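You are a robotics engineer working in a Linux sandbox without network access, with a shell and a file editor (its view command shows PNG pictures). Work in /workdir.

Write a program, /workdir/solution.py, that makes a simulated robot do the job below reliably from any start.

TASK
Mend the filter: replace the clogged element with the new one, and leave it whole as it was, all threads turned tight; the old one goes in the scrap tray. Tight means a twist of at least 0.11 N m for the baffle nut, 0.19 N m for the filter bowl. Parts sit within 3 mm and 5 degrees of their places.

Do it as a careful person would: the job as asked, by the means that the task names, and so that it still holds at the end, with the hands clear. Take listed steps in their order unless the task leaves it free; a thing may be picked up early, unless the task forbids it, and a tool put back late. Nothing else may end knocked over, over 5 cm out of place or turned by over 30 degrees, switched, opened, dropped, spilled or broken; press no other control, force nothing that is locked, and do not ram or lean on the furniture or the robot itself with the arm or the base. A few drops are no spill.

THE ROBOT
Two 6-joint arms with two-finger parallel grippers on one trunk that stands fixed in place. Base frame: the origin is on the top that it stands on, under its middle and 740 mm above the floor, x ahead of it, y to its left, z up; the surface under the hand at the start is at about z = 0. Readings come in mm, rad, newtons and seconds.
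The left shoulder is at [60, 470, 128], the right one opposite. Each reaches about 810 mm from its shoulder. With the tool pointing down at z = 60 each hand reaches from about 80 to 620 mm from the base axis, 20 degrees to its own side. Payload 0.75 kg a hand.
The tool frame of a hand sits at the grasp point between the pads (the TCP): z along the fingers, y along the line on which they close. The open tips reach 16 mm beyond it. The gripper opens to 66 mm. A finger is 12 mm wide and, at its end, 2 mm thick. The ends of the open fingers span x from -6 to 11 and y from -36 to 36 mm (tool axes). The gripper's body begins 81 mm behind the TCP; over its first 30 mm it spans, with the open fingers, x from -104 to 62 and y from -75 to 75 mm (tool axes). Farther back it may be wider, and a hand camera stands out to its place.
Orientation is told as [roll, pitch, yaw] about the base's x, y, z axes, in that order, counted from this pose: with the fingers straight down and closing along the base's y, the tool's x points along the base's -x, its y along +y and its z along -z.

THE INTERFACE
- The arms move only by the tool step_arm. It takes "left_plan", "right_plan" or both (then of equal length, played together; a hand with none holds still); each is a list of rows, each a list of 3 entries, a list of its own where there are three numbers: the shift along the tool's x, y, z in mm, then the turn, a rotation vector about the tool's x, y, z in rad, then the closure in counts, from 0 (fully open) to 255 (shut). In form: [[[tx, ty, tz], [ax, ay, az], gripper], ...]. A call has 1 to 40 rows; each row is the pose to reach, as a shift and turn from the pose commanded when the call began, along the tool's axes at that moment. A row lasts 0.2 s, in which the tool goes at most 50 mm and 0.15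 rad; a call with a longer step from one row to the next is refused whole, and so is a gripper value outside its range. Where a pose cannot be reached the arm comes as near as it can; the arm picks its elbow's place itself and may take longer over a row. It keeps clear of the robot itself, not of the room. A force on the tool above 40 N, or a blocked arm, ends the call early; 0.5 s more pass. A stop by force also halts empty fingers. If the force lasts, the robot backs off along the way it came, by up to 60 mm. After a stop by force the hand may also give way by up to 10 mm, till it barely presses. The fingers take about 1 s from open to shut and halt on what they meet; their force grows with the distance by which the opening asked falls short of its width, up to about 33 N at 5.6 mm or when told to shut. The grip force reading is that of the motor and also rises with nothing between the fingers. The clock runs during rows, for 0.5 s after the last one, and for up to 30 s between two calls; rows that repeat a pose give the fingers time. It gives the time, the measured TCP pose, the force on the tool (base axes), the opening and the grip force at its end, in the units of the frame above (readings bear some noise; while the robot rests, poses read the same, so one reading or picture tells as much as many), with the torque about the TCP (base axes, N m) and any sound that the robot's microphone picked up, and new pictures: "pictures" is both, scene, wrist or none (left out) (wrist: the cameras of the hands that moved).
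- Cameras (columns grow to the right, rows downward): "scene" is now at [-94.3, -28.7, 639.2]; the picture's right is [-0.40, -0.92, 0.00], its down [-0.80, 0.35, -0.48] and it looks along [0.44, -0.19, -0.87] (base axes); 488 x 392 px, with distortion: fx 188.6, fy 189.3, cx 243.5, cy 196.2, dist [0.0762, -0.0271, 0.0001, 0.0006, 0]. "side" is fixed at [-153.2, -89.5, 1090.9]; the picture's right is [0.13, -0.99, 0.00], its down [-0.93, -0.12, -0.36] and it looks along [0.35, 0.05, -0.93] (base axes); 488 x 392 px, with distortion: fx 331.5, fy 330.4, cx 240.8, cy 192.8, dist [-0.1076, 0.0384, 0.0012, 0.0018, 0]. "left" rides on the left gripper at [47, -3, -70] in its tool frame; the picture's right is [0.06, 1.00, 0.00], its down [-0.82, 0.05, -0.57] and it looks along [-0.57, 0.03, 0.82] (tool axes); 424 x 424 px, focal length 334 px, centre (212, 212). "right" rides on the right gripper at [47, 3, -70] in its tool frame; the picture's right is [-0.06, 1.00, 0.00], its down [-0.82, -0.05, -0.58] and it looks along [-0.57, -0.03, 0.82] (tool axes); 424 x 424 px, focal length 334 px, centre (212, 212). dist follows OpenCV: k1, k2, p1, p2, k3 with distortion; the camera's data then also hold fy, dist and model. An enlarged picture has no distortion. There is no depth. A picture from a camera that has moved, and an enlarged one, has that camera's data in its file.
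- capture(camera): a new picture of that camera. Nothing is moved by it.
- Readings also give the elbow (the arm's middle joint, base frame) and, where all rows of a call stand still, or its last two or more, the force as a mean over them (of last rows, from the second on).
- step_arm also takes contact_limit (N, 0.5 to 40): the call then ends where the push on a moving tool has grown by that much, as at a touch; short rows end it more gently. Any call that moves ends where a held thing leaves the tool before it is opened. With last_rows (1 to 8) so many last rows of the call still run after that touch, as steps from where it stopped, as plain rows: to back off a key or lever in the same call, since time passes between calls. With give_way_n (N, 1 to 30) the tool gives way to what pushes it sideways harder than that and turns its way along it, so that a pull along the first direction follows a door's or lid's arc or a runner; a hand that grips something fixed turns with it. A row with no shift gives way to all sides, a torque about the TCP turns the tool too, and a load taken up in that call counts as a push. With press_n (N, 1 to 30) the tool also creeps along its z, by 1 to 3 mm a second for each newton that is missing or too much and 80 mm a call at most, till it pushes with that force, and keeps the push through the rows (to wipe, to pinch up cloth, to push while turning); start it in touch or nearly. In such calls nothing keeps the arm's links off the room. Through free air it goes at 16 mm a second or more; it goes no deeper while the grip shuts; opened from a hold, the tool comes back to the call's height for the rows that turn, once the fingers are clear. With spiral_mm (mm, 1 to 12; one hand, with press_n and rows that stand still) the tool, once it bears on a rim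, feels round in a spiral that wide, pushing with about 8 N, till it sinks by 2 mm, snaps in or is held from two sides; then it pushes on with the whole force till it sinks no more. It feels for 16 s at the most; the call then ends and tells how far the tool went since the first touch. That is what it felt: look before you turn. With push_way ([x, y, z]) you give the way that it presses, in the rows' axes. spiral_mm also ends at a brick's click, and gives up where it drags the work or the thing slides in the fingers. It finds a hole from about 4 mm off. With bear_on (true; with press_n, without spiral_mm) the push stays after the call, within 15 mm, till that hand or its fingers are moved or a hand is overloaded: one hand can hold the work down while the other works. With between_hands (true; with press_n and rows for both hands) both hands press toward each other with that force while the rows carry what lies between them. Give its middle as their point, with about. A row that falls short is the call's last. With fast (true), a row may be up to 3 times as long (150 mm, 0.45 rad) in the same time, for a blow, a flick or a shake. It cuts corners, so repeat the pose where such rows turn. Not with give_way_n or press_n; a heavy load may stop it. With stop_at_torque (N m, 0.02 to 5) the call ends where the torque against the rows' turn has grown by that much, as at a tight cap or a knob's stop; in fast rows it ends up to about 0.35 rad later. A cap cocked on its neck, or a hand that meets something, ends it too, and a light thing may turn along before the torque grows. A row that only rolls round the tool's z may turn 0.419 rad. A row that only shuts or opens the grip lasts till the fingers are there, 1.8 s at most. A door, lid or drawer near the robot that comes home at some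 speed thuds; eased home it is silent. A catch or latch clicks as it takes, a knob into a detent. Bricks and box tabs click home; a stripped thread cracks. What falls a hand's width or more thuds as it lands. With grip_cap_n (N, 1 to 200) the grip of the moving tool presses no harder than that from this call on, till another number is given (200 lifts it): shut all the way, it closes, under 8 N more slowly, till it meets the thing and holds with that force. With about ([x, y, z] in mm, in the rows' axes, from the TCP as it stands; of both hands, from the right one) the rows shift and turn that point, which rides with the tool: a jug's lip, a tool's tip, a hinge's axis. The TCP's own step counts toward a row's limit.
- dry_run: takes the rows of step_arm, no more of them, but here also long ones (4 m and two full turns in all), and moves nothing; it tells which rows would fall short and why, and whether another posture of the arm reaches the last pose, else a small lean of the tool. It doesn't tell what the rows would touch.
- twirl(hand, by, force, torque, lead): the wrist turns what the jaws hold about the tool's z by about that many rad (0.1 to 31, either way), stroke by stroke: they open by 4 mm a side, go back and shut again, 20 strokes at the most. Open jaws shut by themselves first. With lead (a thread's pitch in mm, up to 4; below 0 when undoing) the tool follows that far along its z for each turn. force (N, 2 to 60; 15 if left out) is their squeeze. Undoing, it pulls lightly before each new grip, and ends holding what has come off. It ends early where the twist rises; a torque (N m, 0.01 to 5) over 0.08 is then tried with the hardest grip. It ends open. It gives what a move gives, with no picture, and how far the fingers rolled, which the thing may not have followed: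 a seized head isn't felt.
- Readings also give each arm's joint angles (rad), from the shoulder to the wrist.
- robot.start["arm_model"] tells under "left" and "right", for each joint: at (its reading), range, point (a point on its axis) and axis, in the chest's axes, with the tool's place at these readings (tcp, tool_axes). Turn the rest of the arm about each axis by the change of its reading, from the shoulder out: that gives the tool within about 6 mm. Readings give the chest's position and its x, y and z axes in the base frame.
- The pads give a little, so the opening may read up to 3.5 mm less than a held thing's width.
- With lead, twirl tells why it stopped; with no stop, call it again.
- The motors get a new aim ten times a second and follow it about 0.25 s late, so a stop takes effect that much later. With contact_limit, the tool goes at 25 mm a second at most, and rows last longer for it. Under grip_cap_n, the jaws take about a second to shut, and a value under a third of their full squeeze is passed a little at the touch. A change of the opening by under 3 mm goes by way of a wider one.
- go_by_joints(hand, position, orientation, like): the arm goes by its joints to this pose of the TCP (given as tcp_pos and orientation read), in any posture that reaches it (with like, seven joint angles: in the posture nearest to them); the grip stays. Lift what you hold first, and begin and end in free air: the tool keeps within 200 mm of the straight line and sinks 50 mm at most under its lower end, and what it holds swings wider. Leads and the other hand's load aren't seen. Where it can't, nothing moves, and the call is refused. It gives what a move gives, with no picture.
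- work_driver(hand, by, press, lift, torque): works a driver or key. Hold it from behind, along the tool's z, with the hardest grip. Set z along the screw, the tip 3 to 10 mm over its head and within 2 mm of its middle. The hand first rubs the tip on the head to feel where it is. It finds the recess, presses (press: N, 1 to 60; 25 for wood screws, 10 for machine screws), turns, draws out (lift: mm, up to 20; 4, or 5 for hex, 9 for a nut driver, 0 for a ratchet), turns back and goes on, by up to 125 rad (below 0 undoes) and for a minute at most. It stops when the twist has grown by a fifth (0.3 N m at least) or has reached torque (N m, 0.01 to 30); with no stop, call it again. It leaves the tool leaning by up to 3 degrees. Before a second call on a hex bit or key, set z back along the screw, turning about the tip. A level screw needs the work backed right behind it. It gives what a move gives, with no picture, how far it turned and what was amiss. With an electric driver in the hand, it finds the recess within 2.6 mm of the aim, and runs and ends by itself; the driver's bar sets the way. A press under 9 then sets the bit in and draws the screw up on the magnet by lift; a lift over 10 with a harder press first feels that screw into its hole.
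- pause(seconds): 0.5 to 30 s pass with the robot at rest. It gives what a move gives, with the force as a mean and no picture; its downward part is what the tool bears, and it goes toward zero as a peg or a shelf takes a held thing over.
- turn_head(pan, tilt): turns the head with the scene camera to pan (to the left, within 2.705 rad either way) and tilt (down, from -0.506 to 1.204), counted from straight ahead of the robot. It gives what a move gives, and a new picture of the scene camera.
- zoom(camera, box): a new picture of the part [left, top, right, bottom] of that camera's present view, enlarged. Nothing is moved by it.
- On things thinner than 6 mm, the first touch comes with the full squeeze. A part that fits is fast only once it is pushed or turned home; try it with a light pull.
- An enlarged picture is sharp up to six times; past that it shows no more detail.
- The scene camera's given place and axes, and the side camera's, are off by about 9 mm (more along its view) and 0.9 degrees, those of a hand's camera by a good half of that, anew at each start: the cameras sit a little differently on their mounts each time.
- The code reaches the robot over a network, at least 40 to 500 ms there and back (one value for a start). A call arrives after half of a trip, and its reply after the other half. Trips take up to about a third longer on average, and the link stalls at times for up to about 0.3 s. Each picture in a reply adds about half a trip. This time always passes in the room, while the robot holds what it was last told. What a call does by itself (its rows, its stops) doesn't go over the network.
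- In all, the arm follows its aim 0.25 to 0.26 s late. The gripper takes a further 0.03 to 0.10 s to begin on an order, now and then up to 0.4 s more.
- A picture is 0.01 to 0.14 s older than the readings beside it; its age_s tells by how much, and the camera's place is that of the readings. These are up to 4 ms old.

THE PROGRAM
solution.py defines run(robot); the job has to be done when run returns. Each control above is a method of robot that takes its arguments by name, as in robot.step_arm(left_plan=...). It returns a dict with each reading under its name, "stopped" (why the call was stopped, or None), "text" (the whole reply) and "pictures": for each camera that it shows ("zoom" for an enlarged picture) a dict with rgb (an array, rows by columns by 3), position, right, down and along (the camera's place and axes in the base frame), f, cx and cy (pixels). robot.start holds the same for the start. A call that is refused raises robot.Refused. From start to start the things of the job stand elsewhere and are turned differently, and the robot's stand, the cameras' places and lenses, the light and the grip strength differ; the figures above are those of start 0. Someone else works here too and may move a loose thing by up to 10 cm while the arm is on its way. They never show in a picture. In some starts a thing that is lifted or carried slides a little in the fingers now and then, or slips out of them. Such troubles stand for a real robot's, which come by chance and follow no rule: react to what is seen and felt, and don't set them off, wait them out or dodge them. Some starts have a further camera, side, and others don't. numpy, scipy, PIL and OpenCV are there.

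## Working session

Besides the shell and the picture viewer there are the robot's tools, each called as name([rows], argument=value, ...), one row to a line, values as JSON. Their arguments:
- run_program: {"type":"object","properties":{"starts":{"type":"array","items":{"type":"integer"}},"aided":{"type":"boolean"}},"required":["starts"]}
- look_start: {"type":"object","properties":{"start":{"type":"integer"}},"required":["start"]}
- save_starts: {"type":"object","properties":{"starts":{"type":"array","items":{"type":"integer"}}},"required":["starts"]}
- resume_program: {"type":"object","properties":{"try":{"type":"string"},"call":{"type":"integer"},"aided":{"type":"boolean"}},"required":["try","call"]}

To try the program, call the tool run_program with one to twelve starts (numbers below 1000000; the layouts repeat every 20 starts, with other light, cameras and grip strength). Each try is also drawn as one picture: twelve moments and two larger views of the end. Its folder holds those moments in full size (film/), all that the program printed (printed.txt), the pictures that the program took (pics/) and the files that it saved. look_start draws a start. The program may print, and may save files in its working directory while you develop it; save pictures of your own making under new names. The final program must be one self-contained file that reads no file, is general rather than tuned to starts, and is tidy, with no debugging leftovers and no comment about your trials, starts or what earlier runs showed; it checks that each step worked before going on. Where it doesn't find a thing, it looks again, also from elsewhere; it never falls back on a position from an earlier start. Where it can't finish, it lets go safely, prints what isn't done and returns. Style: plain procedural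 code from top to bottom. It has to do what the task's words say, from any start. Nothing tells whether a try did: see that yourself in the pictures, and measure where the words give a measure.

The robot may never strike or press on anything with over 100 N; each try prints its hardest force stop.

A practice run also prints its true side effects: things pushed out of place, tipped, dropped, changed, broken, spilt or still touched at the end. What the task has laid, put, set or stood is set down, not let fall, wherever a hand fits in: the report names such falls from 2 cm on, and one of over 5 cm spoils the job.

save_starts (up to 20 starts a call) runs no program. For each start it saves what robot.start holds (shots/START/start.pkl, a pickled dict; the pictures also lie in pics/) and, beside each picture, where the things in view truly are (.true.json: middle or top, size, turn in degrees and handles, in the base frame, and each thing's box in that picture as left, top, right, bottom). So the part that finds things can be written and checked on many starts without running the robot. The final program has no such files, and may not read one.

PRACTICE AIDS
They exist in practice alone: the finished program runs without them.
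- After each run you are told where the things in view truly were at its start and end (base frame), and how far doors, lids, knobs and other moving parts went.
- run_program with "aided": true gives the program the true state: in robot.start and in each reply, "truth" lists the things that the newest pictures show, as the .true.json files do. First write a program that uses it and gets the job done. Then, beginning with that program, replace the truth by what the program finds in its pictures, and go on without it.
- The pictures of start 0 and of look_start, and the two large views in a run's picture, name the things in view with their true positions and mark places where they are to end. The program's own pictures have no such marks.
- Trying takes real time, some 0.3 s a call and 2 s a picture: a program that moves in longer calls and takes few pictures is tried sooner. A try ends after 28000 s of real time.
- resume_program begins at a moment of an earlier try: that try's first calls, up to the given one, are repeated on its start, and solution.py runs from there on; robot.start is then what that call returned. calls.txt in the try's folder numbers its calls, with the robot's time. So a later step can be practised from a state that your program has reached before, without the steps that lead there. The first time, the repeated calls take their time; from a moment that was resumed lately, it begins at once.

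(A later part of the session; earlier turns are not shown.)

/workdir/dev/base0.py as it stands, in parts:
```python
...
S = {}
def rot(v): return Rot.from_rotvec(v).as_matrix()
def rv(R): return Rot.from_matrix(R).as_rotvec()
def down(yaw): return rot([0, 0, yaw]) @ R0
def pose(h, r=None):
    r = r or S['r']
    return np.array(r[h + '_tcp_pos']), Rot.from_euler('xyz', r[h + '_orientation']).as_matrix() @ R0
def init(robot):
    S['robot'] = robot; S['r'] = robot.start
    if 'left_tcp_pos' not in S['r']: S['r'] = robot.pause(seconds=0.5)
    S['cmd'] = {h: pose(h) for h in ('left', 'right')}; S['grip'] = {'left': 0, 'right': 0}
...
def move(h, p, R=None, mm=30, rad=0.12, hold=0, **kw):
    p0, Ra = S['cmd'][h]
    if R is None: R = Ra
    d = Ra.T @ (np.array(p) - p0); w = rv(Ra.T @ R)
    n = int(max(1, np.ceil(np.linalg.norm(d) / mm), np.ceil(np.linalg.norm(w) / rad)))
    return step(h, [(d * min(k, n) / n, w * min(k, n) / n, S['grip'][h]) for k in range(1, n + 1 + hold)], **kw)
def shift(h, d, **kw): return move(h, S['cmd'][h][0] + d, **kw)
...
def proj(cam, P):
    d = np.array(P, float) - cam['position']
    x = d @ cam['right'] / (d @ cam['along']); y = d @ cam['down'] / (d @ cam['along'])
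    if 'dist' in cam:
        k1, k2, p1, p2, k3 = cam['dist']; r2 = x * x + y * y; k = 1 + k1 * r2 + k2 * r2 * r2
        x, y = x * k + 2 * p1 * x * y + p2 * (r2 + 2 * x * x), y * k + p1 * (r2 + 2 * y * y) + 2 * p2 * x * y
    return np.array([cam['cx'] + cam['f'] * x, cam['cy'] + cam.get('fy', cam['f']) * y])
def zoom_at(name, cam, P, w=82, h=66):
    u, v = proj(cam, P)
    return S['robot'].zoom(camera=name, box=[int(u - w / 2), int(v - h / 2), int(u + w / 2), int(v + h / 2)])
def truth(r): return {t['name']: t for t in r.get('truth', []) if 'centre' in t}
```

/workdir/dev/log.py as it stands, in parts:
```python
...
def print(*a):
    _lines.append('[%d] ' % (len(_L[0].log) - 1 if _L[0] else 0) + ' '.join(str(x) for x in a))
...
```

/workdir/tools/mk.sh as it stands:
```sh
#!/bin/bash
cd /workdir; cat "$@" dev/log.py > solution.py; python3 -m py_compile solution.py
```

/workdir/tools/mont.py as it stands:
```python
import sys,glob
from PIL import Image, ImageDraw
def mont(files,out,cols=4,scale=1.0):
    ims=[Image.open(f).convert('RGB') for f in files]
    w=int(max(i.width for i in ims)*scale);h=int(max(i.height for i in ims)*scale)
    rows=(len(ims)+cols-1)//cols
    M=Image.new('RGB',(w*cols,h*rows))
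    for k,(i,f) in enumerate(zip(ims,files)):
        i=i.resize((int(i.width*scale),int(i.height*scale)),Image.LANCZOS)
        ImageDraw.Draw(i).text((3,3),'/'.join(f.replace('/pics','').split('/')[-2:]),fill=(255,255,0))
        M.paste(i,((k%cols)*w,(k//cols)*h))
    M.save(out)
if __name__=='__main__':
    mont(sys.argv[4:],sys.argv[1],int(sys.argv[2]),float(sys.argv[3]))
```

```bash
cd /workdir; d=$(ls -d runs/* | tail -1); ls $d $d/pics | tr '\n' ' '; cat $d/out.txt; python3 tools/mont.py /tmp/m.png 5 0.9 $d/pics/*left.png;  python3 tools/mont.py /tmp/n.png 4 1 $d/pics/*zoom.png
```

```text
runs/004_start0: calls.txt film film.png log.pkl out.txt pics printed.txt solution.py  runs/004_start0/pics: 000_left.json 000_left.png 000_right.json 000_right.png 000_scene.json 000_scene.png 000_side.json 000_side.png 001_scene.json 001_scene.png 002_zoom.json 002_zoom.png 004_left.json 004_left.png 006_left.json 006_left.png 007_left.json 007_left.png 008_left.json 008_left.png 009_left.json 009_left.png 010_left.json 010_left.png 013_left.json 013_left.png 014_left.json 014_left.png 015_left.json 015_left.png 017_zoom.json 017_zoom.png 018_left.json 018_left.png 019_zoom.json 019_zoom.png 020_left.json 020_left.png 022_zoom.json 022_zoom.png 023_left.json 023_left.png 024_zoom.json 024_zoom.png 026_left.json 026_left.png 027_zoom.json 027_zoom.png 028_left.json 028_left.png 030_zoom.json 030_zoom.png 031_left.json 031_left.png 032_zoom.json 032_zoom.png [3]  t 4.6 p [197.3 299.3 300.6] err [-2.7 -0.7  0.6] [ 0.22 -0.48  0.23] F [-0.9, 0.2, 2.1] T [0.06, 0.09, 0.01] open 66.0 0.0
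[3] t: 4.6
left_tcp_pos: [197.3, 299.3, 300.6]
left_orientation: [0.009, 0.002, -1.349]
left_contact_force: [-0.9, 0.2, 2.1]
left_ft_torque: [0.06, 0.09, 0.01]
left_opening: 66.0
left_grasp_force: 0.0
left_joint angles: [0.902, -0.433, 0.0, 1.751, -0.01, 1.822, -0.452]
left_elbow: [14.4, 525.8, 425.0]
right_tcp_pos: [296.0, -347.3, 357.0]
right_orientation: [-0.005, 0.01, 0.0]
right_contact_force: [0.0, -0.2, 0.8]
right_ft_torque: [0.0, 0.02, 0.01]
right_opening: 66.2
right_grasp_force: 0.2
right_joint angles: [0.48, -0.213, 0.0, 1.361, 0.0, 2.005, 0.478]
right_elbow: [54.0, -471.7, 434.3]
left joints allow a turn about the tool's z of: [2.443, -3.491]
chest position: [0.1, -0.1, 127.9]
chest axes: [[1.0, 0.0, 0.0], [0.0, 1.0, 0.0], [0.0, 0.0, 1.0]]
head pan, tilt: [0.0, 1.15]
[4]  t 6.6 p [202.1 299.7 121.6] err [ 2.1 -0.3  1.6] [ 0.18 -0.55 -0.06] F [0.1, -0.2, 1.8] T [0.05, 0.05, 0.0] open 66.0 0.1
[5] 60 t 7.7 p [202.3 299.6 120. ] err [ 2.3 -0.4  0. ] [ 0.18 -0.55 -0.06] F [-0.1, 0.3, 2.0] T [-0.01, -0.02, -0.01] open 50.1 0.0
[6] 130 t 8.8 p [202.1 299.7 119.9] err [ 2.1 -0.3 -0.1] [ 0.28 -0.47 -0.06] F [-0.9, 0.4, 0.0] T [-0.1, -0.07, 0.01] open 32.2 0.0
[7] 200 t 9.8 p [202.8 300.3 119.9] err [ 2.8  0.3 -0.1] [ 0.2  -0.37 -0.06] F [0.8, -1.0, 1.1] T [0.08, 0.02, -0.02] open 13.8 0.0
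[8] 255 t 10.9 p [201.8 299.9 119.6] err [ 1.8 -0.1 -0.4] [ 0.4  -0.5  -0.17] F [0.6, 0.3, 2.0] T [0.11, 0.04, -0.05] open 0.1 25.7
[9] 0 t 12.6 p [202.5 300.7 118.6] err [ 2.5  0.7 -1.4] [ 0.27 -0.41 -0.17] F [1.0, -1.6, 0.2] T [0.03, -0.07, 0.01] open 65.3 0.0
[10]  t 14.1 p [200.1 300.4 214.2] err [ 0.1  0.4 -5.8] [ 1.2   0.15 -0.11] F [0.7, -0.5, -3.2] T [-0.01, -0.08, -0.03] open 65.3 0.0
[11]  t 16.3 p [142.7 100.9 195.8] err [ 0.31  3.26 -4.2 ] [ 0.91 -0.39 -0.17] F [-1.2, 4.0, -2.2] T [-0.12, -0.04, -0.02] open 65.3 0.1
[12]  t 17.4 p [155.1  51.7 183.7] err [ 1.9   2.88 -6.3 ] [ 0.91 -0.39 -0.12] F [-0.6, 4.0, -2.5] T [-0.07, 0.0, -0.04] open 65.3 0.0
[13]  t 18.4 p [166.3   4.2 184. ] err [ 2.3  4.2 -6. ] [ 0.96 -0.37 -0.12] F [-1.7, 6.1, -2.8] T [-0.12, -0.01, 0.0] open 65.3 0.0
[15] -1.2 t 21.3 p [165.5   1.6 184. ] err [ 1.5  1.6 -6. ] [ 1.34 -0.55  0.3 ] F [-0.4, 3.0, -0.1] T [0.08, -0.01, 0.02] open 65.3 0.0
[17] -2.4 t 24.1 p [165.6   0.9 184. ] err [ 1.6  0.9 -6. ] [ 1.21 -0.56  0.56] F [0.2, 0.2, -0.4] T [-0.01, 0.0, 0.03] open 65.3 0.1
[19] 0 t 29.0 p [164.4   1.4 182.7] err [ 0.4  1.4 -7.3] [ 1.32 -0.41 -0.29] F [-0.5, 0.6, -0.7] T [-0.03, 0.08, 0.0] open 65.3 0.0
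[21] 1.2 t 32.0 p [164.5   1.7 182.7] err [ 0.5  1.7 -7.3] [ 1.43 -0.51 -0.22] F [-1.1, 3.5, -0.5] T [0.02, -0.04, 0.0] open 65.3 0.0
[23] 2.4 t 34.9 p [164.2   1.6 182.2] err [ 0.2  1.6 -7.8] [ 1.44 -0.38 -0.51] F [0.0, -0.3, 0.4] T [0.1, 0.06, 0.03] open 65.3 0.0
[25] 0 t 39.7 p [164.9   1.5 183. ] err [ 0.9  1.5 -7. ] [ 1.19 -0.32  0.34] F [-0.7, 3.0, -2.1] T [-0.11, -0.04, 0.0] open 65.3 0.1
[27] ax0 1 t 40.8 p [166.3   1.6 182.9] err [ 0.3  1.6 -7.1] [ 1.19 -0.32  0.23] F [-0.1, 2.4, -0.1] T [0.06, -0.01, 0.04] open 65.3 0.2
[28] ax0 1 t 41.6 p [168.6   2.1 183.1] err [ 0.6  2.1 -6.9] [ 1.19 -0.32  0.34] F [0.0, 3.0, -1.3] T [0.0, -0.02, 0.01] open 65.3 0.0
[29] ax0 1 t 42.4 p [170.7   2.8 182.9] err [ 0.7  2.8 -7.1] [ 1.3  -0.3   0.22] F [-2.6, 4.5, -1.6] T [-0.11, -0.06, 0.03] open 65.3 0.2
[30] ax0 1 t 43.2 p [171.6   3.  183.3] err [-0.4  3.  -6.7] [ 1.3  -0.3   0.22] F [-1.0, 7.0, -2.1] T [-0.11, -0.04, -0.03] open 65.3 0.1
[31] ax0 1 t 44.0 p [173.9   2.6 184.4] err [-0.1  2.6 -5.6] [ 1.13 -0.33  0.23] F [-2.5, 6.2, -2.6] T [-0.08, -0.04, 0.0] open 65.3 0.0
[32] ax0 1 t 44.8 p [175.6   2.8 183.8] err [-0.4  2.8 -6.2] [ 1.19 -0.32  0.23] F [-1.6, 6.8, -2.7] T [-0.02, -0.04, 0.0] open 65.3 0.1
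[33] ax0 -1 t 45.6 p [175.8   2.3 184.3] err [ 1.8  2.3 -5.7] [ 1.13 -0.33  0.23] F [-0.7, 8.0, -2.8] T [-0.11, -0.04, -0.01] open 65.3 0.0
[34] ax0 -1 t 46.5 p [174.4   1.6 184.4] err [ 2.4  1.6 -5.6] [ 1.13 -0.33  0.23] F [-1.4, 5.1, -0.7] T [-0.04, -0.06, 0.01] open 65.3 0.1
[35] ax0 -1 t 47.4 p [173.    1.5 184.4] err [ 3.   1.5 -5.6] [ 1.13 -0.33  0.23] F [-0.9, 2.0, -0.4] T [0.05, 0.0, -0.02] open 65.3 0.1
[36] ax0 -1 t 48.2 p [170.3   0.3 184.5] err [ 2.3  0.3 -5.5] [ 1.13 -0.33  0.23] F [0.4, -3.8, 2.4] T [0.11, -0.02, -0.04] open 65.3 0.1
[37] ax0 -1 t 49.0 p [168.7   0.6 183.2] err [ 2.7  0.6 -6.8] [ 1.2  -0.38  0.22] F [0.6, -3.8, 1.9] T [0.12, 0.0, -0.05] open 65.3 0.2
[38] ax0 -1 t 49.8 p [166.4  -0.  183. ] err [ 2.4 -0.  -7. ] [ 1.2  -0.38  0.22] F [1.5, -1.6, 0.9] T [-0.03, -0.01, 0.0] open 65.3 0.1
[39] ax1 1 t 50.6 p [166.    1.6 179.8] err [  2.   -0.4 -10.2] [ 1.7  -0.27  0.22] F [0.7, -6.0, 2.1] T [0.08, 0.01, 0.0] open 65.3 0.0
[40] ax1 1 t 51.4 p [165.6   3.  176.7] err [  1.6  -1.  -13.3] [ 2.08 -0.12  0.22] F [1.4, -8.3, 2.0] T [0.11, 0.02, -0.02] open 65.3 0.0
[41] ax1 1 t 52.2 p [165.    5.  176.9] err [  1.   -1.  -13.1] [ 2.08 -0.12  0.11] F [2.4, -9.1, 2.8] T [0.08, -0.01, 0.03] open 65.3 0.1
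[42] ax1 1 t 53.0 p [165.5   7.5 176.2] err [  1.5  -0.5 -13.8] [ 2.08 -0.12  0.22] F [1.6, -8.3, 1.9] T [0.08, 0.01, 0.03] open 65.3 0.0
[43] ax1 1 t 53.9 p [165.4   8.9 177. ] err [  1.4  -1.1 -13. ] [ 1.98 -0.2   0.22] F [2.3, -8.1, 1.5] T [0.13, 0.02, 0.03] open 65.3 0.0
[44] ax1 1 t 54.7 p [164.7  11.1 177. ] err [  0.7  -0.9 -13. ] [ 2.08 -0.12  0.22] F [2.3, -8.3, 1.4] T [0.14, 0.02, -0.01] open 65.3 0.1
[45] ax1 -1 t 55.5 p [164.8  11.2 177.1] err [  0.8   1.2 -12.9] [ 2.08 -0.12  0.22] F [0.4, -1.6, -0.4] T [-0.02, -0.01, -0.01] open 65.3 0.0
[46] ax1 -1 t 56.3 p [164.8  10.3 178.8] err [  0.8   2.3 -11.2] [ 1.75 -0.2   0.22] F [-1.2, 4.0, -2.4] T [-0.12, -0.05, 0.01] open 65.3 0.0
[47] ax1 -1 t 57.1 p [165.3   8.8 182.4] err [ 1.3  2.8 -7.6] [ 1.36 -0.28  0.22] F [-1.5, 5.5, -2.3] T [-0.15, -0.01, 0.03] open 65.3 0.0
[48] ax1 -1 t 57.9 p [165.7   6.9 184. ] err [ 1.7  2.9 -6. ] [ 1.14 -0.39  0.23] F [-1.9, 7.0, -2.6] T [-0.06, -0.03, -0.02] open 65.3 0.0
[49] ax1 -1 t 58.7 p [166.5   4.8 183.6] err [ 2.5  2.8 -6.4] [ 1.14 -0.39  0.23] F [-1.6, 6.5, -1.8] T [-0.09, -0.04, -0.02] open 65.3 0.0
[50] ax1 -1 t 59.5 p [166.4   3.5 183.9] err [ 2.4  3.5 -6.1] [ 1.19 -0.32  0.23] F [-2.0, 7.5, -2.5] T [-0.1, -0.04, 0.02] open 65.3 0.0
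[51] ax2 1 t 60.3 p [165.3   3.4 186.1] err [ 1.3  3.4 -5.9] [ 1.19 -0.32  0.23] F [-1.5, 7.4, -2.8] T [-0.12, -0.05, 0.03] open 65.3 0.0
[52] ax2 1 t 61.1 p [165.5   2.8 188.6] err [ 1.5  2.8 -5.4] [ 1.08 -0.35  0.23] F [-0.8, 6.6, -2.4] T [-0.1, -0.08, -0.01] open 65.3 0.0
[53] ax2 1 t 62.0 p [165.5   2.1 190. ] err [ 1.5  2.1 -6. ] [ 1.08 -0.35  0.23] F [-1.4, 4.8, -0.9] T [-0.11, -0.06, -0.01] open 65.3 0.0
[54] ax2 1 t 62.8 p [165.4   2.6 190.4] err [ 1.4  2.6 -7.6] [ 1.3  -0.3   0.22] F [-1.7, 5.6, -3.6] T [-0.11, -0.02, 0.01] open 65.3 0.0
[55] ax2 1 t 63.6 p [165.2   3.1 192. ] err [ 1.2  3.1 -8. ] [ 1.36 -0.28  0.22] F [-2.0, 6.1, -1.8] T [-0.13, -0.03, 0.01] open 65.3 0.1
[56] ax2 1 t 64.4 p [165.3   2.2 195.8] err [ 1.3  2.2 -6.2] [ 1.09 -0.4   0.23] F [-1.5, 6.9, -2.8] T [-0.15, -0.01, -0.02] open 65.3 0.2
[57] ax2 -1 t 65.2 p [165.6   2.  194.4] err [ 1.6  2.  -5.6] [ 1.3  -0.3   0.22] F [-1.9, 6.1, -1.7] T [0.03, -0.03, 0.0] open 65.3 0.0
[58] ax2 -1 t 66.0 p [165.8   1.4 194.4] err [ 1.8  1.4 -3.6] [ 1.08 -0.35  0.23] F [0.3, 0.3, 0.4] T [0.12, 0.02, 0.01] open 65.3 0.0
[59] ax2 -1 t 66.8 p [166.    0.1 192.8] err [ 2.   0.1 -3.2] [ 0.86 -0.45  0.23] F [0.0, -2.3, 2.4] T [0.1, 0.01, 0.0] open 65.3 0.2
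[60] ax2 -1 t 67.7 p [166.    0.4 191.5] err [ 2.   0.4 -2.5] [ 0.91 -0.38  0.23] F [1.0, -3.1, 2.4] T [0.12, -0.01, -0.04] open 65.3 0.0
[61] ax2 -1 t 68.5 p [166.   -0.4 189.9] err [ 2.  -0.4 -2.1] [ 0.75 -0.48  0.23] F [1.2, -3.0, 1.6] T [0.09, -0.02, 0.01] open 65.3 0.1
[62] ax2 -1 t 69.3 p [166.2  -0.1 187.7] err [ 2.2 -0.1 -2.3] [ 0.81 -0.47  0.23] F [0.9, -2.1, 2.0] T [0.07, -0.02, 0.0] open 65.3 0.0
[63]  t 71.9 p [165.6  -0.  187. ] err [ 1.6  0.  -3. ] [ 0.91 -0.38  0.23] F [0.0, -1.1, 1.9] T [0.06, 0.0, 0.03] open 65.3 0.0
```

View /tmp/m.png

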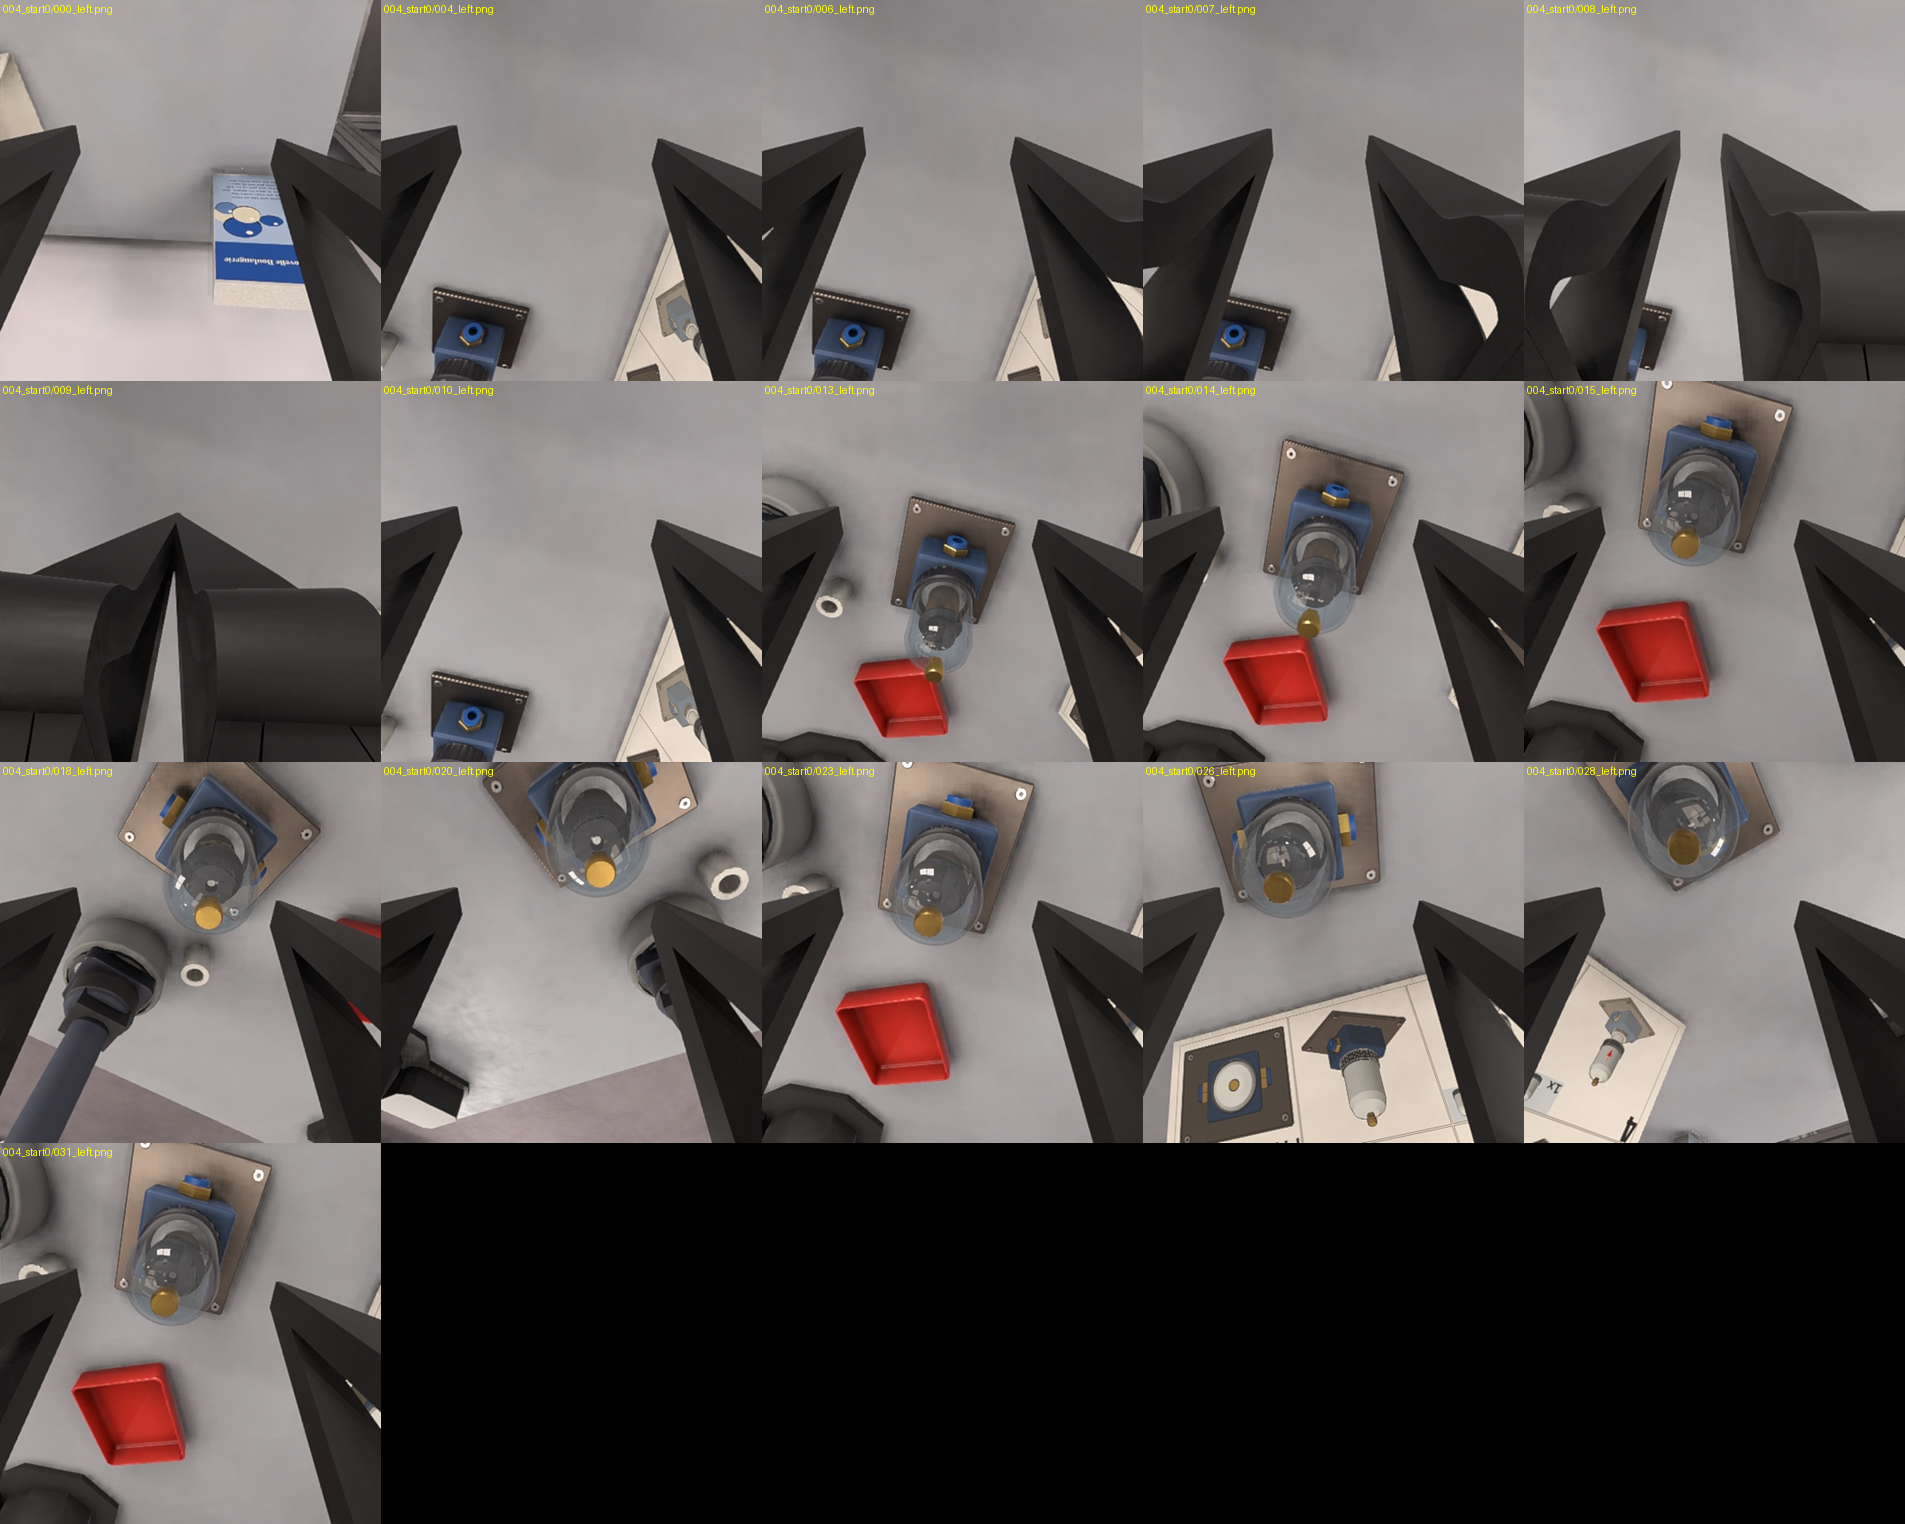

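View /tmp/n.png

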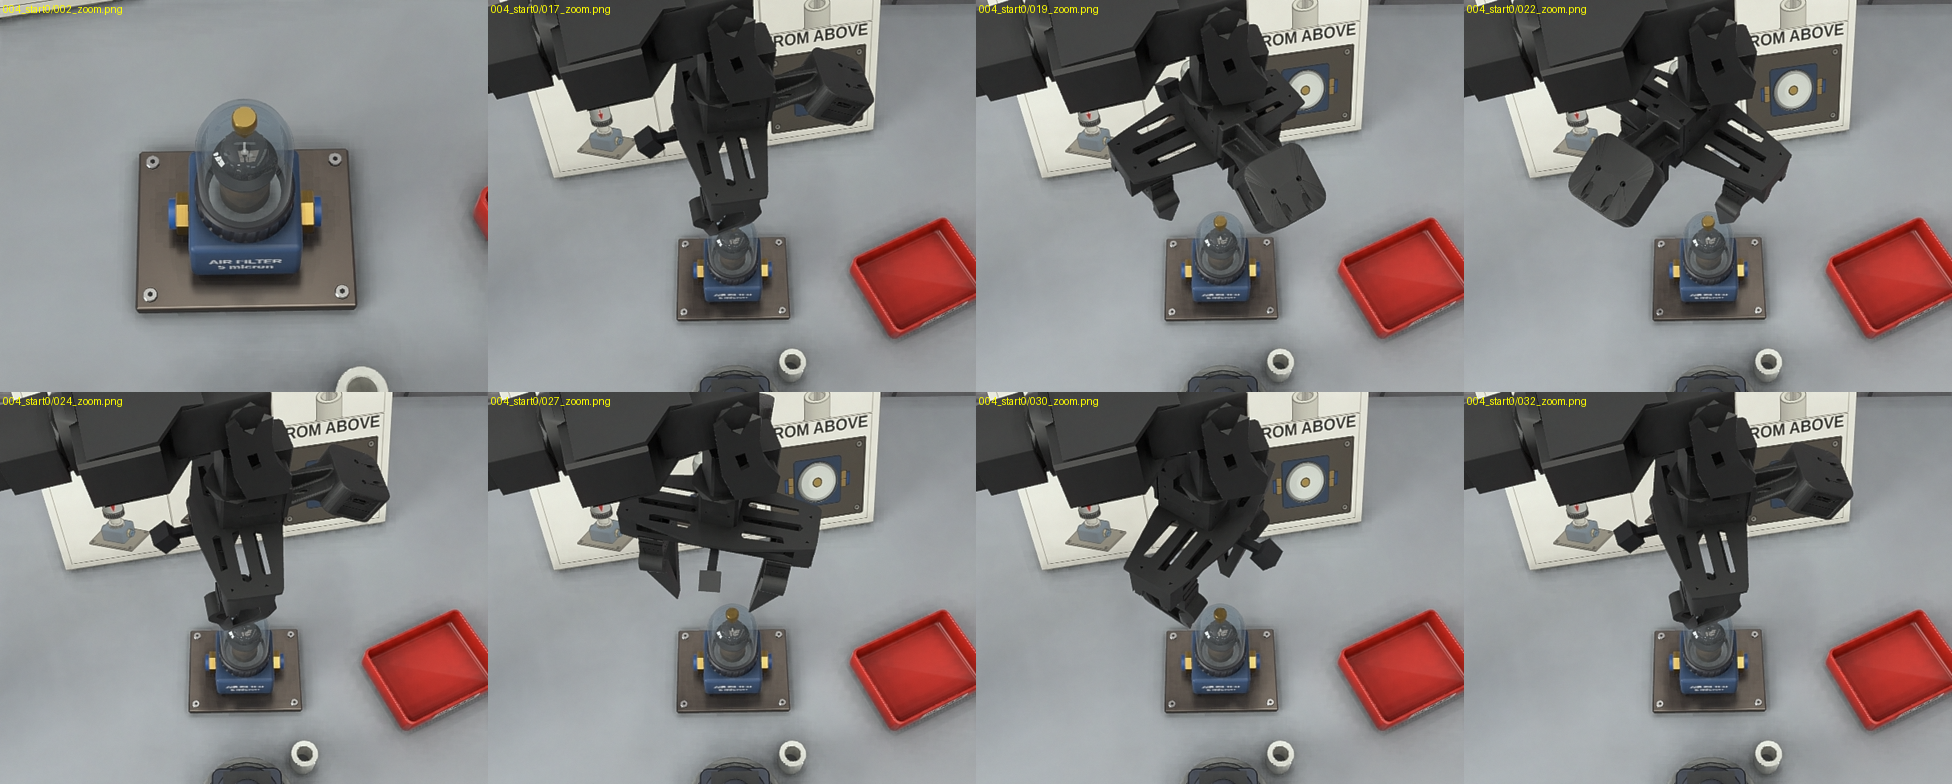

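```bash
cd /workdir; cat > dev/kin.py <<'E'
SIDE = {'left': -1.0, 'right': 1.0}
def rx(a): return rot([a, 0, 0])
def ry(a): return rot([0, a, 0])
def rz(a): return rot([0, 0, a])
def joints(h, r=None):
    q = np.array((r or S['r'])[h + '_joint angles'])[[0, 1, 3, 4, 5, 6]]
    return q * [SIDE[h], 1, 1, SIDE[h], 1, SIDE[h]]
def fk(h, q, jac=False):
    p = np.array([60.0, -470 * SIDE[h], 128.0]); R = np.eye(3); P = []; A = []
    for a, ax, l in zip(q, (2, 1, 1, 2, 1, 2), ([0, 0, 0], [59.55, 0, 300], [0, 0, 300], [0, 0, 0], [0, 0, 199.8], [0, 0, 0])):
        P.append(p); A.append(R[:, ax]); R = R @ rot(np.eye(3)[ax] * a); p = p + R @ l
    if jac: return p, R, np.array([np.r_[np.cross(a, p - o), a] for a, o in zip(A, P)]).T
    return p, R
def ik(h, p, R, q):
    q = np.array(q, float)
    for _ in range(30):
        p1, R1, J = fk(h, q, True); e = np.r_[p - p1, rv(R @ R1.T)]
        d = np.linalg.solve(J, e); q += d * min(1, 0.4 / (np.abs(d).max() + 1e-12))
        if np.abs(d).max() < 1e-7: break
    return q
E
cat > dev/an.py <<'E'
import pickle,glob,json,sys
exec(open('/workdir/dev/base0.py').read()); exec(open('/workdir/dev/kin.py').read())
np.set_printoptions(precision=2,suppress=True,linewidth=170)
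def rundir(n): return glob.glob('/workdir/runs/%03d_*'%n)[0]
def load(n): return pickle.load(open(rundir(n)+'/log.pkl','rb'))
def pics(n):
    "list of (call index, camera name, picture dict with rgb, reply)"
    L=load(n); out=[]; files={}
    for f in sorted(glob.glob(rundir(n)+'/pics/*.png'),key=lambda f:int(f.split('/')[-1].split('_')[0])): files.setdefault(f.split('_')[-1][:-4],[]).append(f)
    last=None
    for i,(name,kw,r) in enumerate(L):
        if 'left_tcp_pos' in r: last=r
        for c,p in r['pictures'].items():
            p=dict(p); f=files[c].pop(0); p['file']=f; p['rgb']=cv2.imread(f)[:,:,::-1].copy(); p['kw']=kw
            out.append((i,c,p,last))
    return out
E
cat > /tmp/a.py <<'E'
exec(open('/workdir/dev/an.py').read())
L=load(4); h='left'
cmd=pose(h,L[0][2])
for i,(n,kw,r) in enumerate(L):
    if n=='step_arm':
        row=kw['left_plan'][-1]; cmd=(cmd[0]+cmd[1]@row[0],cmd[1]@rot(row[1]))
    if 'left_tcp_pos' not in r: continue
    q=joints(h,r); p,R=fk(h,q); pm,Rm=pose(h,r)
    qc=ik(h,*cmd,q)
    print(i,p-pm,'q',np.round(q*1000).astype(int),'q-qc',np.round((q-qc)*1000,1))
E
python3 /tmp/a.py; head -c 900 runs/004*/calls.txt
```

```text
0 [-0.1   0.1  -0.22] q [   2 -333 1588   -2 1901    3] q-qc [ 0.4  1.  -0.   0.1  1.5  0. ]
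1 [ 0.1   0.08 -0.22] q [   0 -333 1588    2 1901    3] q-qc [-1.6  1.  -0.   4.1  1.5  0. ]
3 [-0.02  0.11 -0.06] q [-902 -433 1751   10 1822  452] q-qc [-20.1  -4.6   1.6  10.    1.4 -19.2]
4 [-0.54  0.25 -0.48] q [-885 -391 2327   10 1204  466] q-qc [-3.1  1.  -4.8 10.   2.2 -5.2]
5 [-0.32 -0.17 -0.04] q [-885 -387 2328   10 1199  466] q-qc [-3.1  5.  -3.8 10.  -2.8 -5.2]
6 [-0.12 -0.27  0.06] q [-885 -387 2328   10 1199  466] q-qc [-3.1  5.  -3.8 10.  -2.8 -5.2]
7 [-0.17  0.49 -0.51] q [-878 -387 2330    9 1199  475] q-qc [ 3.9  5.  -1.8  9.  -2.8  3.8]
8 [ 0.08  0.24 -0.2 ] q [-885 -387 2330   12 1199  466] q-qc [-3.1  5.  -1.8 12.  -2.8 -5.2]
9 [-0.25 -0.21  0.24] q [-881 -387 2332   10 1196  471] q-qc [ 0.9  5.   0.2 10.  -5.8 -0.2]
10 [-0.34  0.23 -0.1 ] q [-890 -449 2054   10 1555  466] q-qc [-8.1 10.8 11.9 10.  -4.2 -5.2]
11 [-0.2   0.28 -0.36] q [-1356    77  1585    10  1496     0] q-qc [-3.   0.7 14.4 10.   1.2  0. ]
12 [-0.46 -0.11 -0.37] q [-1353   253  1386    10  1518     2] q-qc [ 0.   3.8 16.9 10.  -5.3  2. ]
13 [-0.15 -0.2   0.19] q [-1351   438  1101    10  1618     5] q-qc [ 2.  -2.5 23.5 10.  -5.6  5. ]
15 [ 0.54 -0.05 -0.24] q [-1354   452  1080    14  1630  1194] q-qc [-1.  11.5  2.5 14.   6.4 -6. ]
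17 [ 0.57  0.06 -0.25] q [-1354   452  1080    14  1627  2391] q-qc [-1.  11.5  2.5 14.   3.4 -9. ]
19 [ 0.28  0.   -0.14] q [-1356   452  1084    12  1627     2] q-qc [-3.  11.5  6.5 12.   3.4  2. ]
21 [ 0.14 -0.1  -0.14] q [-1356   452  1084    12  1628 -1199] q-qc [-3.  11.5  6.5 12.   4.4  1. ]
23 [ 0.01  0.09 -0.23] q [-1356   452  1086    10  1627 -2395] q-qc [-3.  11.5  8.5 10.   3.4  5. ]
25 [ 0.33  0.03 -0.44] q [-1354   452  1084    10  1627    -5] q-qc [-1.  11.5  6.5 10.   3.4 -5. ]
27 [-0.6   0.03 -0.34] q [-1353   452  1084    10  1627    -2] q-qc [-4.   9.6  9.5 10.   2.3 -6.1]
28 [-0.1   0.18 -0.54] q [-1347   452  1084    10  1627     3] q-qc [-2.1  7.8 12.5 10.   1.1 -5.1]
29 [ 0.1   0.22 -0.34] q [-1342   452  1084    10  1628     7] q-qc [-1.1  5.8 15.6 10.   1.  -5.1]
30 [ 0.12  0.26 -0.14] q [-1340   452  1082    10  1630     9] q-qc [-3.1  3.9 16.8 10.   1.8 -7.2]
31 [-0.54 -0.   -0.12] q [-1337   454  1075    10  1632    14] q-qc [-4.2  3.9 13.  10.   2.5 -6.2]
32 [-0.34  0.15 -0.49] q [-1333   456  1075    10  1632    17] q-qc [-4.2  3.8 16.3 10.   1.3 -7.2]
33 [0.06 0.19 0.02] q [-1332   457  1070    10  1634    17] q-qc [ 0.8  6.9  8.  10.   4.5 -3.2]
34 [ 0.06  0.54 -0.08] q [-1335   457  1070    10  1634    14] q-qc [ 1.9  8.9  4.8 10.   5.8 -2.2]
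35 [-0.33 -0.17  0.51] q [-1339   457  1068    10  1634    12] q-qc [ 1.9 10.8 -0.4 10.   7.  -0.1]
36 [0.12 0.08 0.4 ] q [-1344   457  1068    10  1632     7] q-qc [ 0.9 12.8 -3.5 10.   6.1 -1.1]
37 [ 0.19 -0.03  0.22] q [-1347   457  1073    10  1630     3] q-qc [ 2.  14.6 -1.5 10.   5.3 -1.1]
38 [-0.26 -0.36 -0.25] q [-1353   459  1072    10  1630    -2] q-qc [ 0.  18.5 -5.5 10.   6.4 -2. ]
39 [-0.29 -0.03  0.36] q [-1353   457  1084    10  1628    -2] q-qc [-0.9 24.7 -6.7 10.   9.4 -2.9]
40 [-0.18 -0.14  0.5 ] q [-1353   457  1094    10  1625    -2] q-qc [-1.8 32.8 -9.6 10.  11.2 -3.8]
41 [-0.03 -0.07 -0.01] q [-1353   449  1108    10  1620    -2] q-qc [-2.7 32.9 -8.4 10.  11.  -4.7]
42 [-0.14  0.06  0.29] q [-1351   438  1127    10  1611     0] q-qc [-1.6 29.9 -2.1 10.   6.6 -3.6]
43 [-0.31 -0.14 -0.21] q [-1351   433  1134    10  1609     0] q-qc [-2.6 32.8 -7.5 10.   9.2 -4.6]
44 [-0.1  -0.16 -0.1 ] q [-1351   424  1148    10  1604     0] q-qc [-3.5 31.6 -5.8 10.   8.6 -5.5]
45 [-0.2  -0.26 -0.2 ] q [-1351   424  1148    10  1604     0] q-qc [-2.6 23.8  6.5 10.   4.2 -4.6]
46 [-0.02 -0.14  0.18] q [-1351   424  1141    10  1607     0] q-qc [-1.6 15.9 11.9 10.   2.6 -3.6]
47 [-0.18 -0.16  0.13] q [-1351   424  1129    10  1611     0] q-qc [-0.7  7.9 12.6 10.   2.  -2.7]
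48 [-0.16 -0.15  0.2 ] q [-1351   428  1117    10  1614     0] q-qc [ 0.2  3.8 13.4 10.   0.2 -1.8]
49 [-0.52 -0.04  0.01] q [-1351   438  1103    10  1620     0] q-qc [ 1.1  5.7 12.3 10.   1.4 -0.9]
50 [-0.16  0.11  0.3 ] q [-1351   443  1093    10  1625     0] q-qc [ 2.   2.5 15.5 10.   1.4  0. ]
51 [-0.01  0.07  0.2 ] q [-1353   443  1086    10  1632    -2] q-qc [ 0.   2.  16.  10.   1.4 -2. ]
52 [-0.03 -0.16 -0.34] q [-1353   447  1073    10  1641    -2] q-qc [ 0.   5.5 10.5 10.   3.4 -2. ]
53 [ 0.06  0.14 -0.61] q [-1353   449  1066    10  1646    -2] q-qc [ 0.   6.9 11.2 10.   1.4 -2. ]
54 [-0.02  0.43 -0.69] q [-1353   449  1065    10  1651    -2] q-qc [ 0.   6.2 17.9 10.  -0.7 -2. ]
55 [ 0.15  0.06 -0.19] q [-1353   449  1058    10  1658    -2] q-qc [ 0.   5.5 18.8 10.  -0.9 -2. ]
56 [ 0.22  0.2  -0.3 ] q [-1353   450  1044    10  1667    -2] q-qc [ 0.   5.6 12.8 10.   1.  -2. ]
57 [-0.05  0.27  0.14] q [-1353   452  1044    10  1667    -2] q-qc [ 0.   8.5  4.8 10.   8.1 -2. ]
58 [-0.08  0.09  0.12] q [-1353   452  1044    10  1663    -2] q-qc [ 0.   9.2 -3.1 10.  11.3 -2. ]
59 [-0.01  0.19 -0.75] q [-1353   454  1049    10  1653    -2] q-qc [ 0.  11.9 -5.8 10.   8.4 -2. ]
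60 [ 0.05 -0.37 -0.35] q [-1353   454  1052    10  1649    -2] q-qc [  0.   12.5 -10.5  10.   11.4  -2. ]
61 [ 0.11  0.13 -0.55] q [-1353   454  1058    10  1642    -2] q-qc [  0.   13.  -12.   10.   11.4  -2. ]
62 [-0.06 -0.28 -0.45] q [-1353   454  1065    10  1635    -2] q-qc [  0.   13.5 -12.5  10.   11.4  -2. ]
63 [ 0.5  -0.2  -0.05] q [-1353   454  1066    10  1635    -2] q-qc [  0.   13.5 -11.5  10.   11.4  -2. ]
1 1.4 s turn_head
2 1.5 s zoom
3 4.6 s step_arm
4 6.6 s step_arm
5 7.7 s step_arm
6 8.8 s step_arm
7 9.8 s step_arm
8 10.9 s step_arm
9 12.6 s step_arm
10 14.1 s step_arm
11 16.3 s step_arm
12 17.4 s step_arm
13 18.4 s step_arm
14 18.6 s zoom
15 21.3 s step_arm
16 21.5 s zoom
17 24.1 s step_arm
18 24.3 s zoom
19 29.0 s step_arm
20 29.2 s zoom
21 32.0 s step_arm
22 32.2 s zoom
23 34.9 s step_arm
24 35.0 s zoom
25 39.7 s step_arm
26 39.9 s zoom
27 40.8 s step_arm
28 41.6 s step_arm
29 42.4 s step_arm
30 43.2 s step_arm
31 44.0 s step_arm
32 44.8 s step_arm
33 45.6 s step_arm
34 46.5 s step_arm
35 47.4 s step_arm
36 48.2 s step_arm
37 49.0 s step_arm
38 49.8 s step_arm
39 50.6 s step_arm
40 51.4 s step_arm
41 52.2 s step_arm
42 53.0 s step_arm
43 53.9 s step_arm
44 54.7 s step_arm
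45 55.5 s step_arm
46 56.3 s step_arm
47 57.1 s step_arm
48 57.9 s step_arm
49 58.7 s step_arm
50 59.5 s step_a
```

```bash
cd /workdir; cat > /tmp/a.py <<'E'
exec(open('/workdir/dev/an.py').read())
P=pics(4)
def plan(p,c,half,z,s):
    g=np.arange(-half,half,1/s)
    X,Y=np.meshgrid(c[0]-g,c[1]-g,indexing='ij')
    uv=proj(p,np.stack([X,Y,np.full_like(X,z)],-1)).astype(np.float32)
    return cv2.remap(p['rgb'],uv[0],uv[1],cv2.INTER_CUBIC)
ims=[]
for i,c,p,r in P:
    if i in (2,11,12,13,15,17,21,23):
        im=plan(p,(164,0),96,6,2.5)
        for a in (-1,1):
            for b in (-1,1): cv2.drawMarker(im,(int(240+b*57*2.5),int(240+a*42*2.5)),(0,255,0),0,8)
        ims.append(im)
cv2.imwrite('/tmp/m.png',np.vstack([np.hstack(ims[:4]),np.hstack(ims[4:])])[:,:,::-1])
E
python3 /tmp/a.py
```

```text
(no output)
```

View /tmp/m.png

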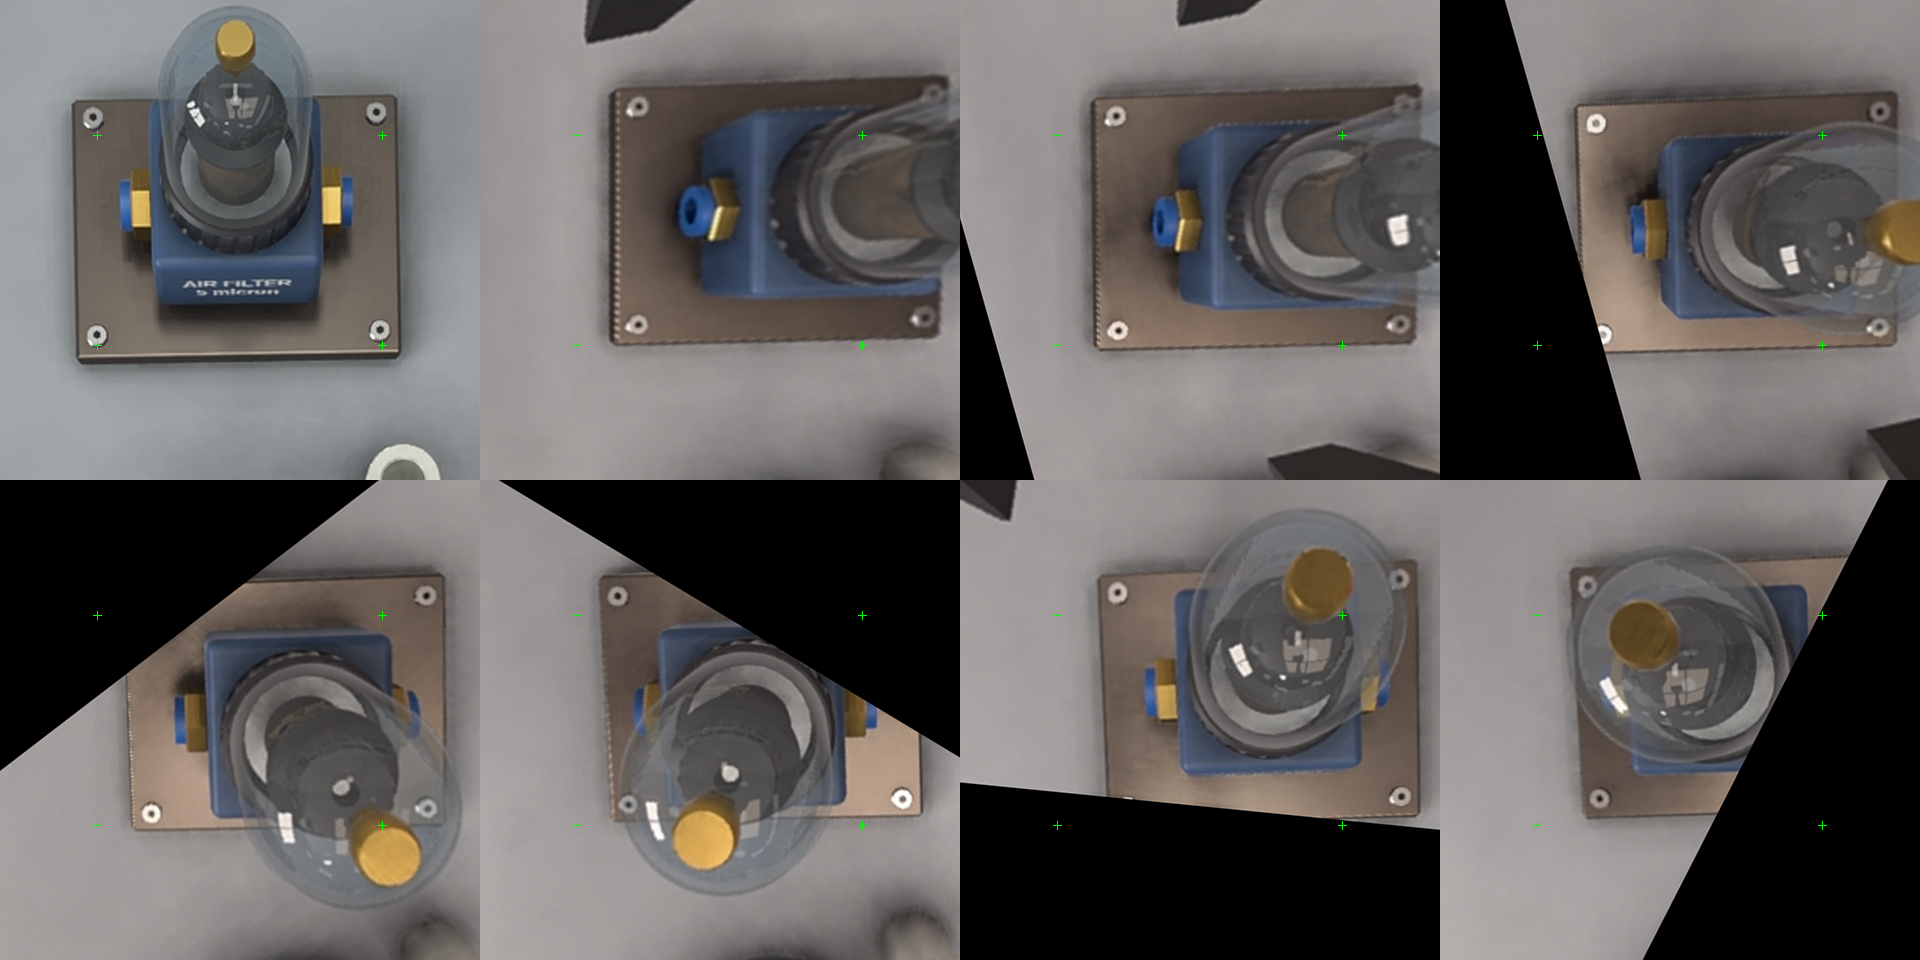

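```bash
cd /workdir
cat > dev/e2.py <<'E'
def run(robot):
    init(robot); T = truth(robot.start); F = np.array(T['filter bowl']['centre']); F[2] = 0
    rng = np.random.default_rng(int(F[0] + F[1]))
    for h in ('left', 'right'):
        shift(h, [0, 0, 330 - pose(h)[0][2]])
    for h in ('left', 'right'):
        move(h, [230, -300 * SIDE[h], 330], down(SIDE[h] * 0.8))
    sc = robot.turn_head(pan=0.0, tilt=1.1)['pictures']['scene']
    zoom_at('scene', sc, F + [0, 0, 60]); zoom_at('scene', sc, T['new element']['centre'])
    zoom_at('scene', sc, [220, 30, 0], 244, 196)
    h = 'left'
    head = np.arctan2(F[1] - 470, F[0] - 60)
    u = np.array([np.cos(head), np.sin(head), 0])
    move(h, F - 170 * u + [0, 0, 300], down(head))
    r = move(h, F - 170 * u + [0, 0, 150], down(head), pictures='wrist')
    zoom_at(h, r['pictures'][h], F + 15 * u + [0, 0, 100], 160, 160)
    for d in (110, 70, 35):
        move(h, F - d * u + [0, 0, 195], down(head), pictures='wrist', hold=2)
    for a in (0, -0.6, -1.2, -1.8, -2.4, -1.5, -0.5, 0.5, 1.2, 1.8, 2.4, 1.5, 0.7, 0, 0, 0):
        d = rng.uniform(15, 40)
        move(h, F - d * np.array([np.cos(head + a), np.sin(head + a), 0]) + [0, 0, rng.uniform(185, 215)], rot(rng.normal(0, 0.04, 3)) @ down(head + a), pictures='wrist', hold=2)
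E
tools/mk.sh dev/base0.py dev/kin.py dev/e2.py
```

```text
(no output)
```

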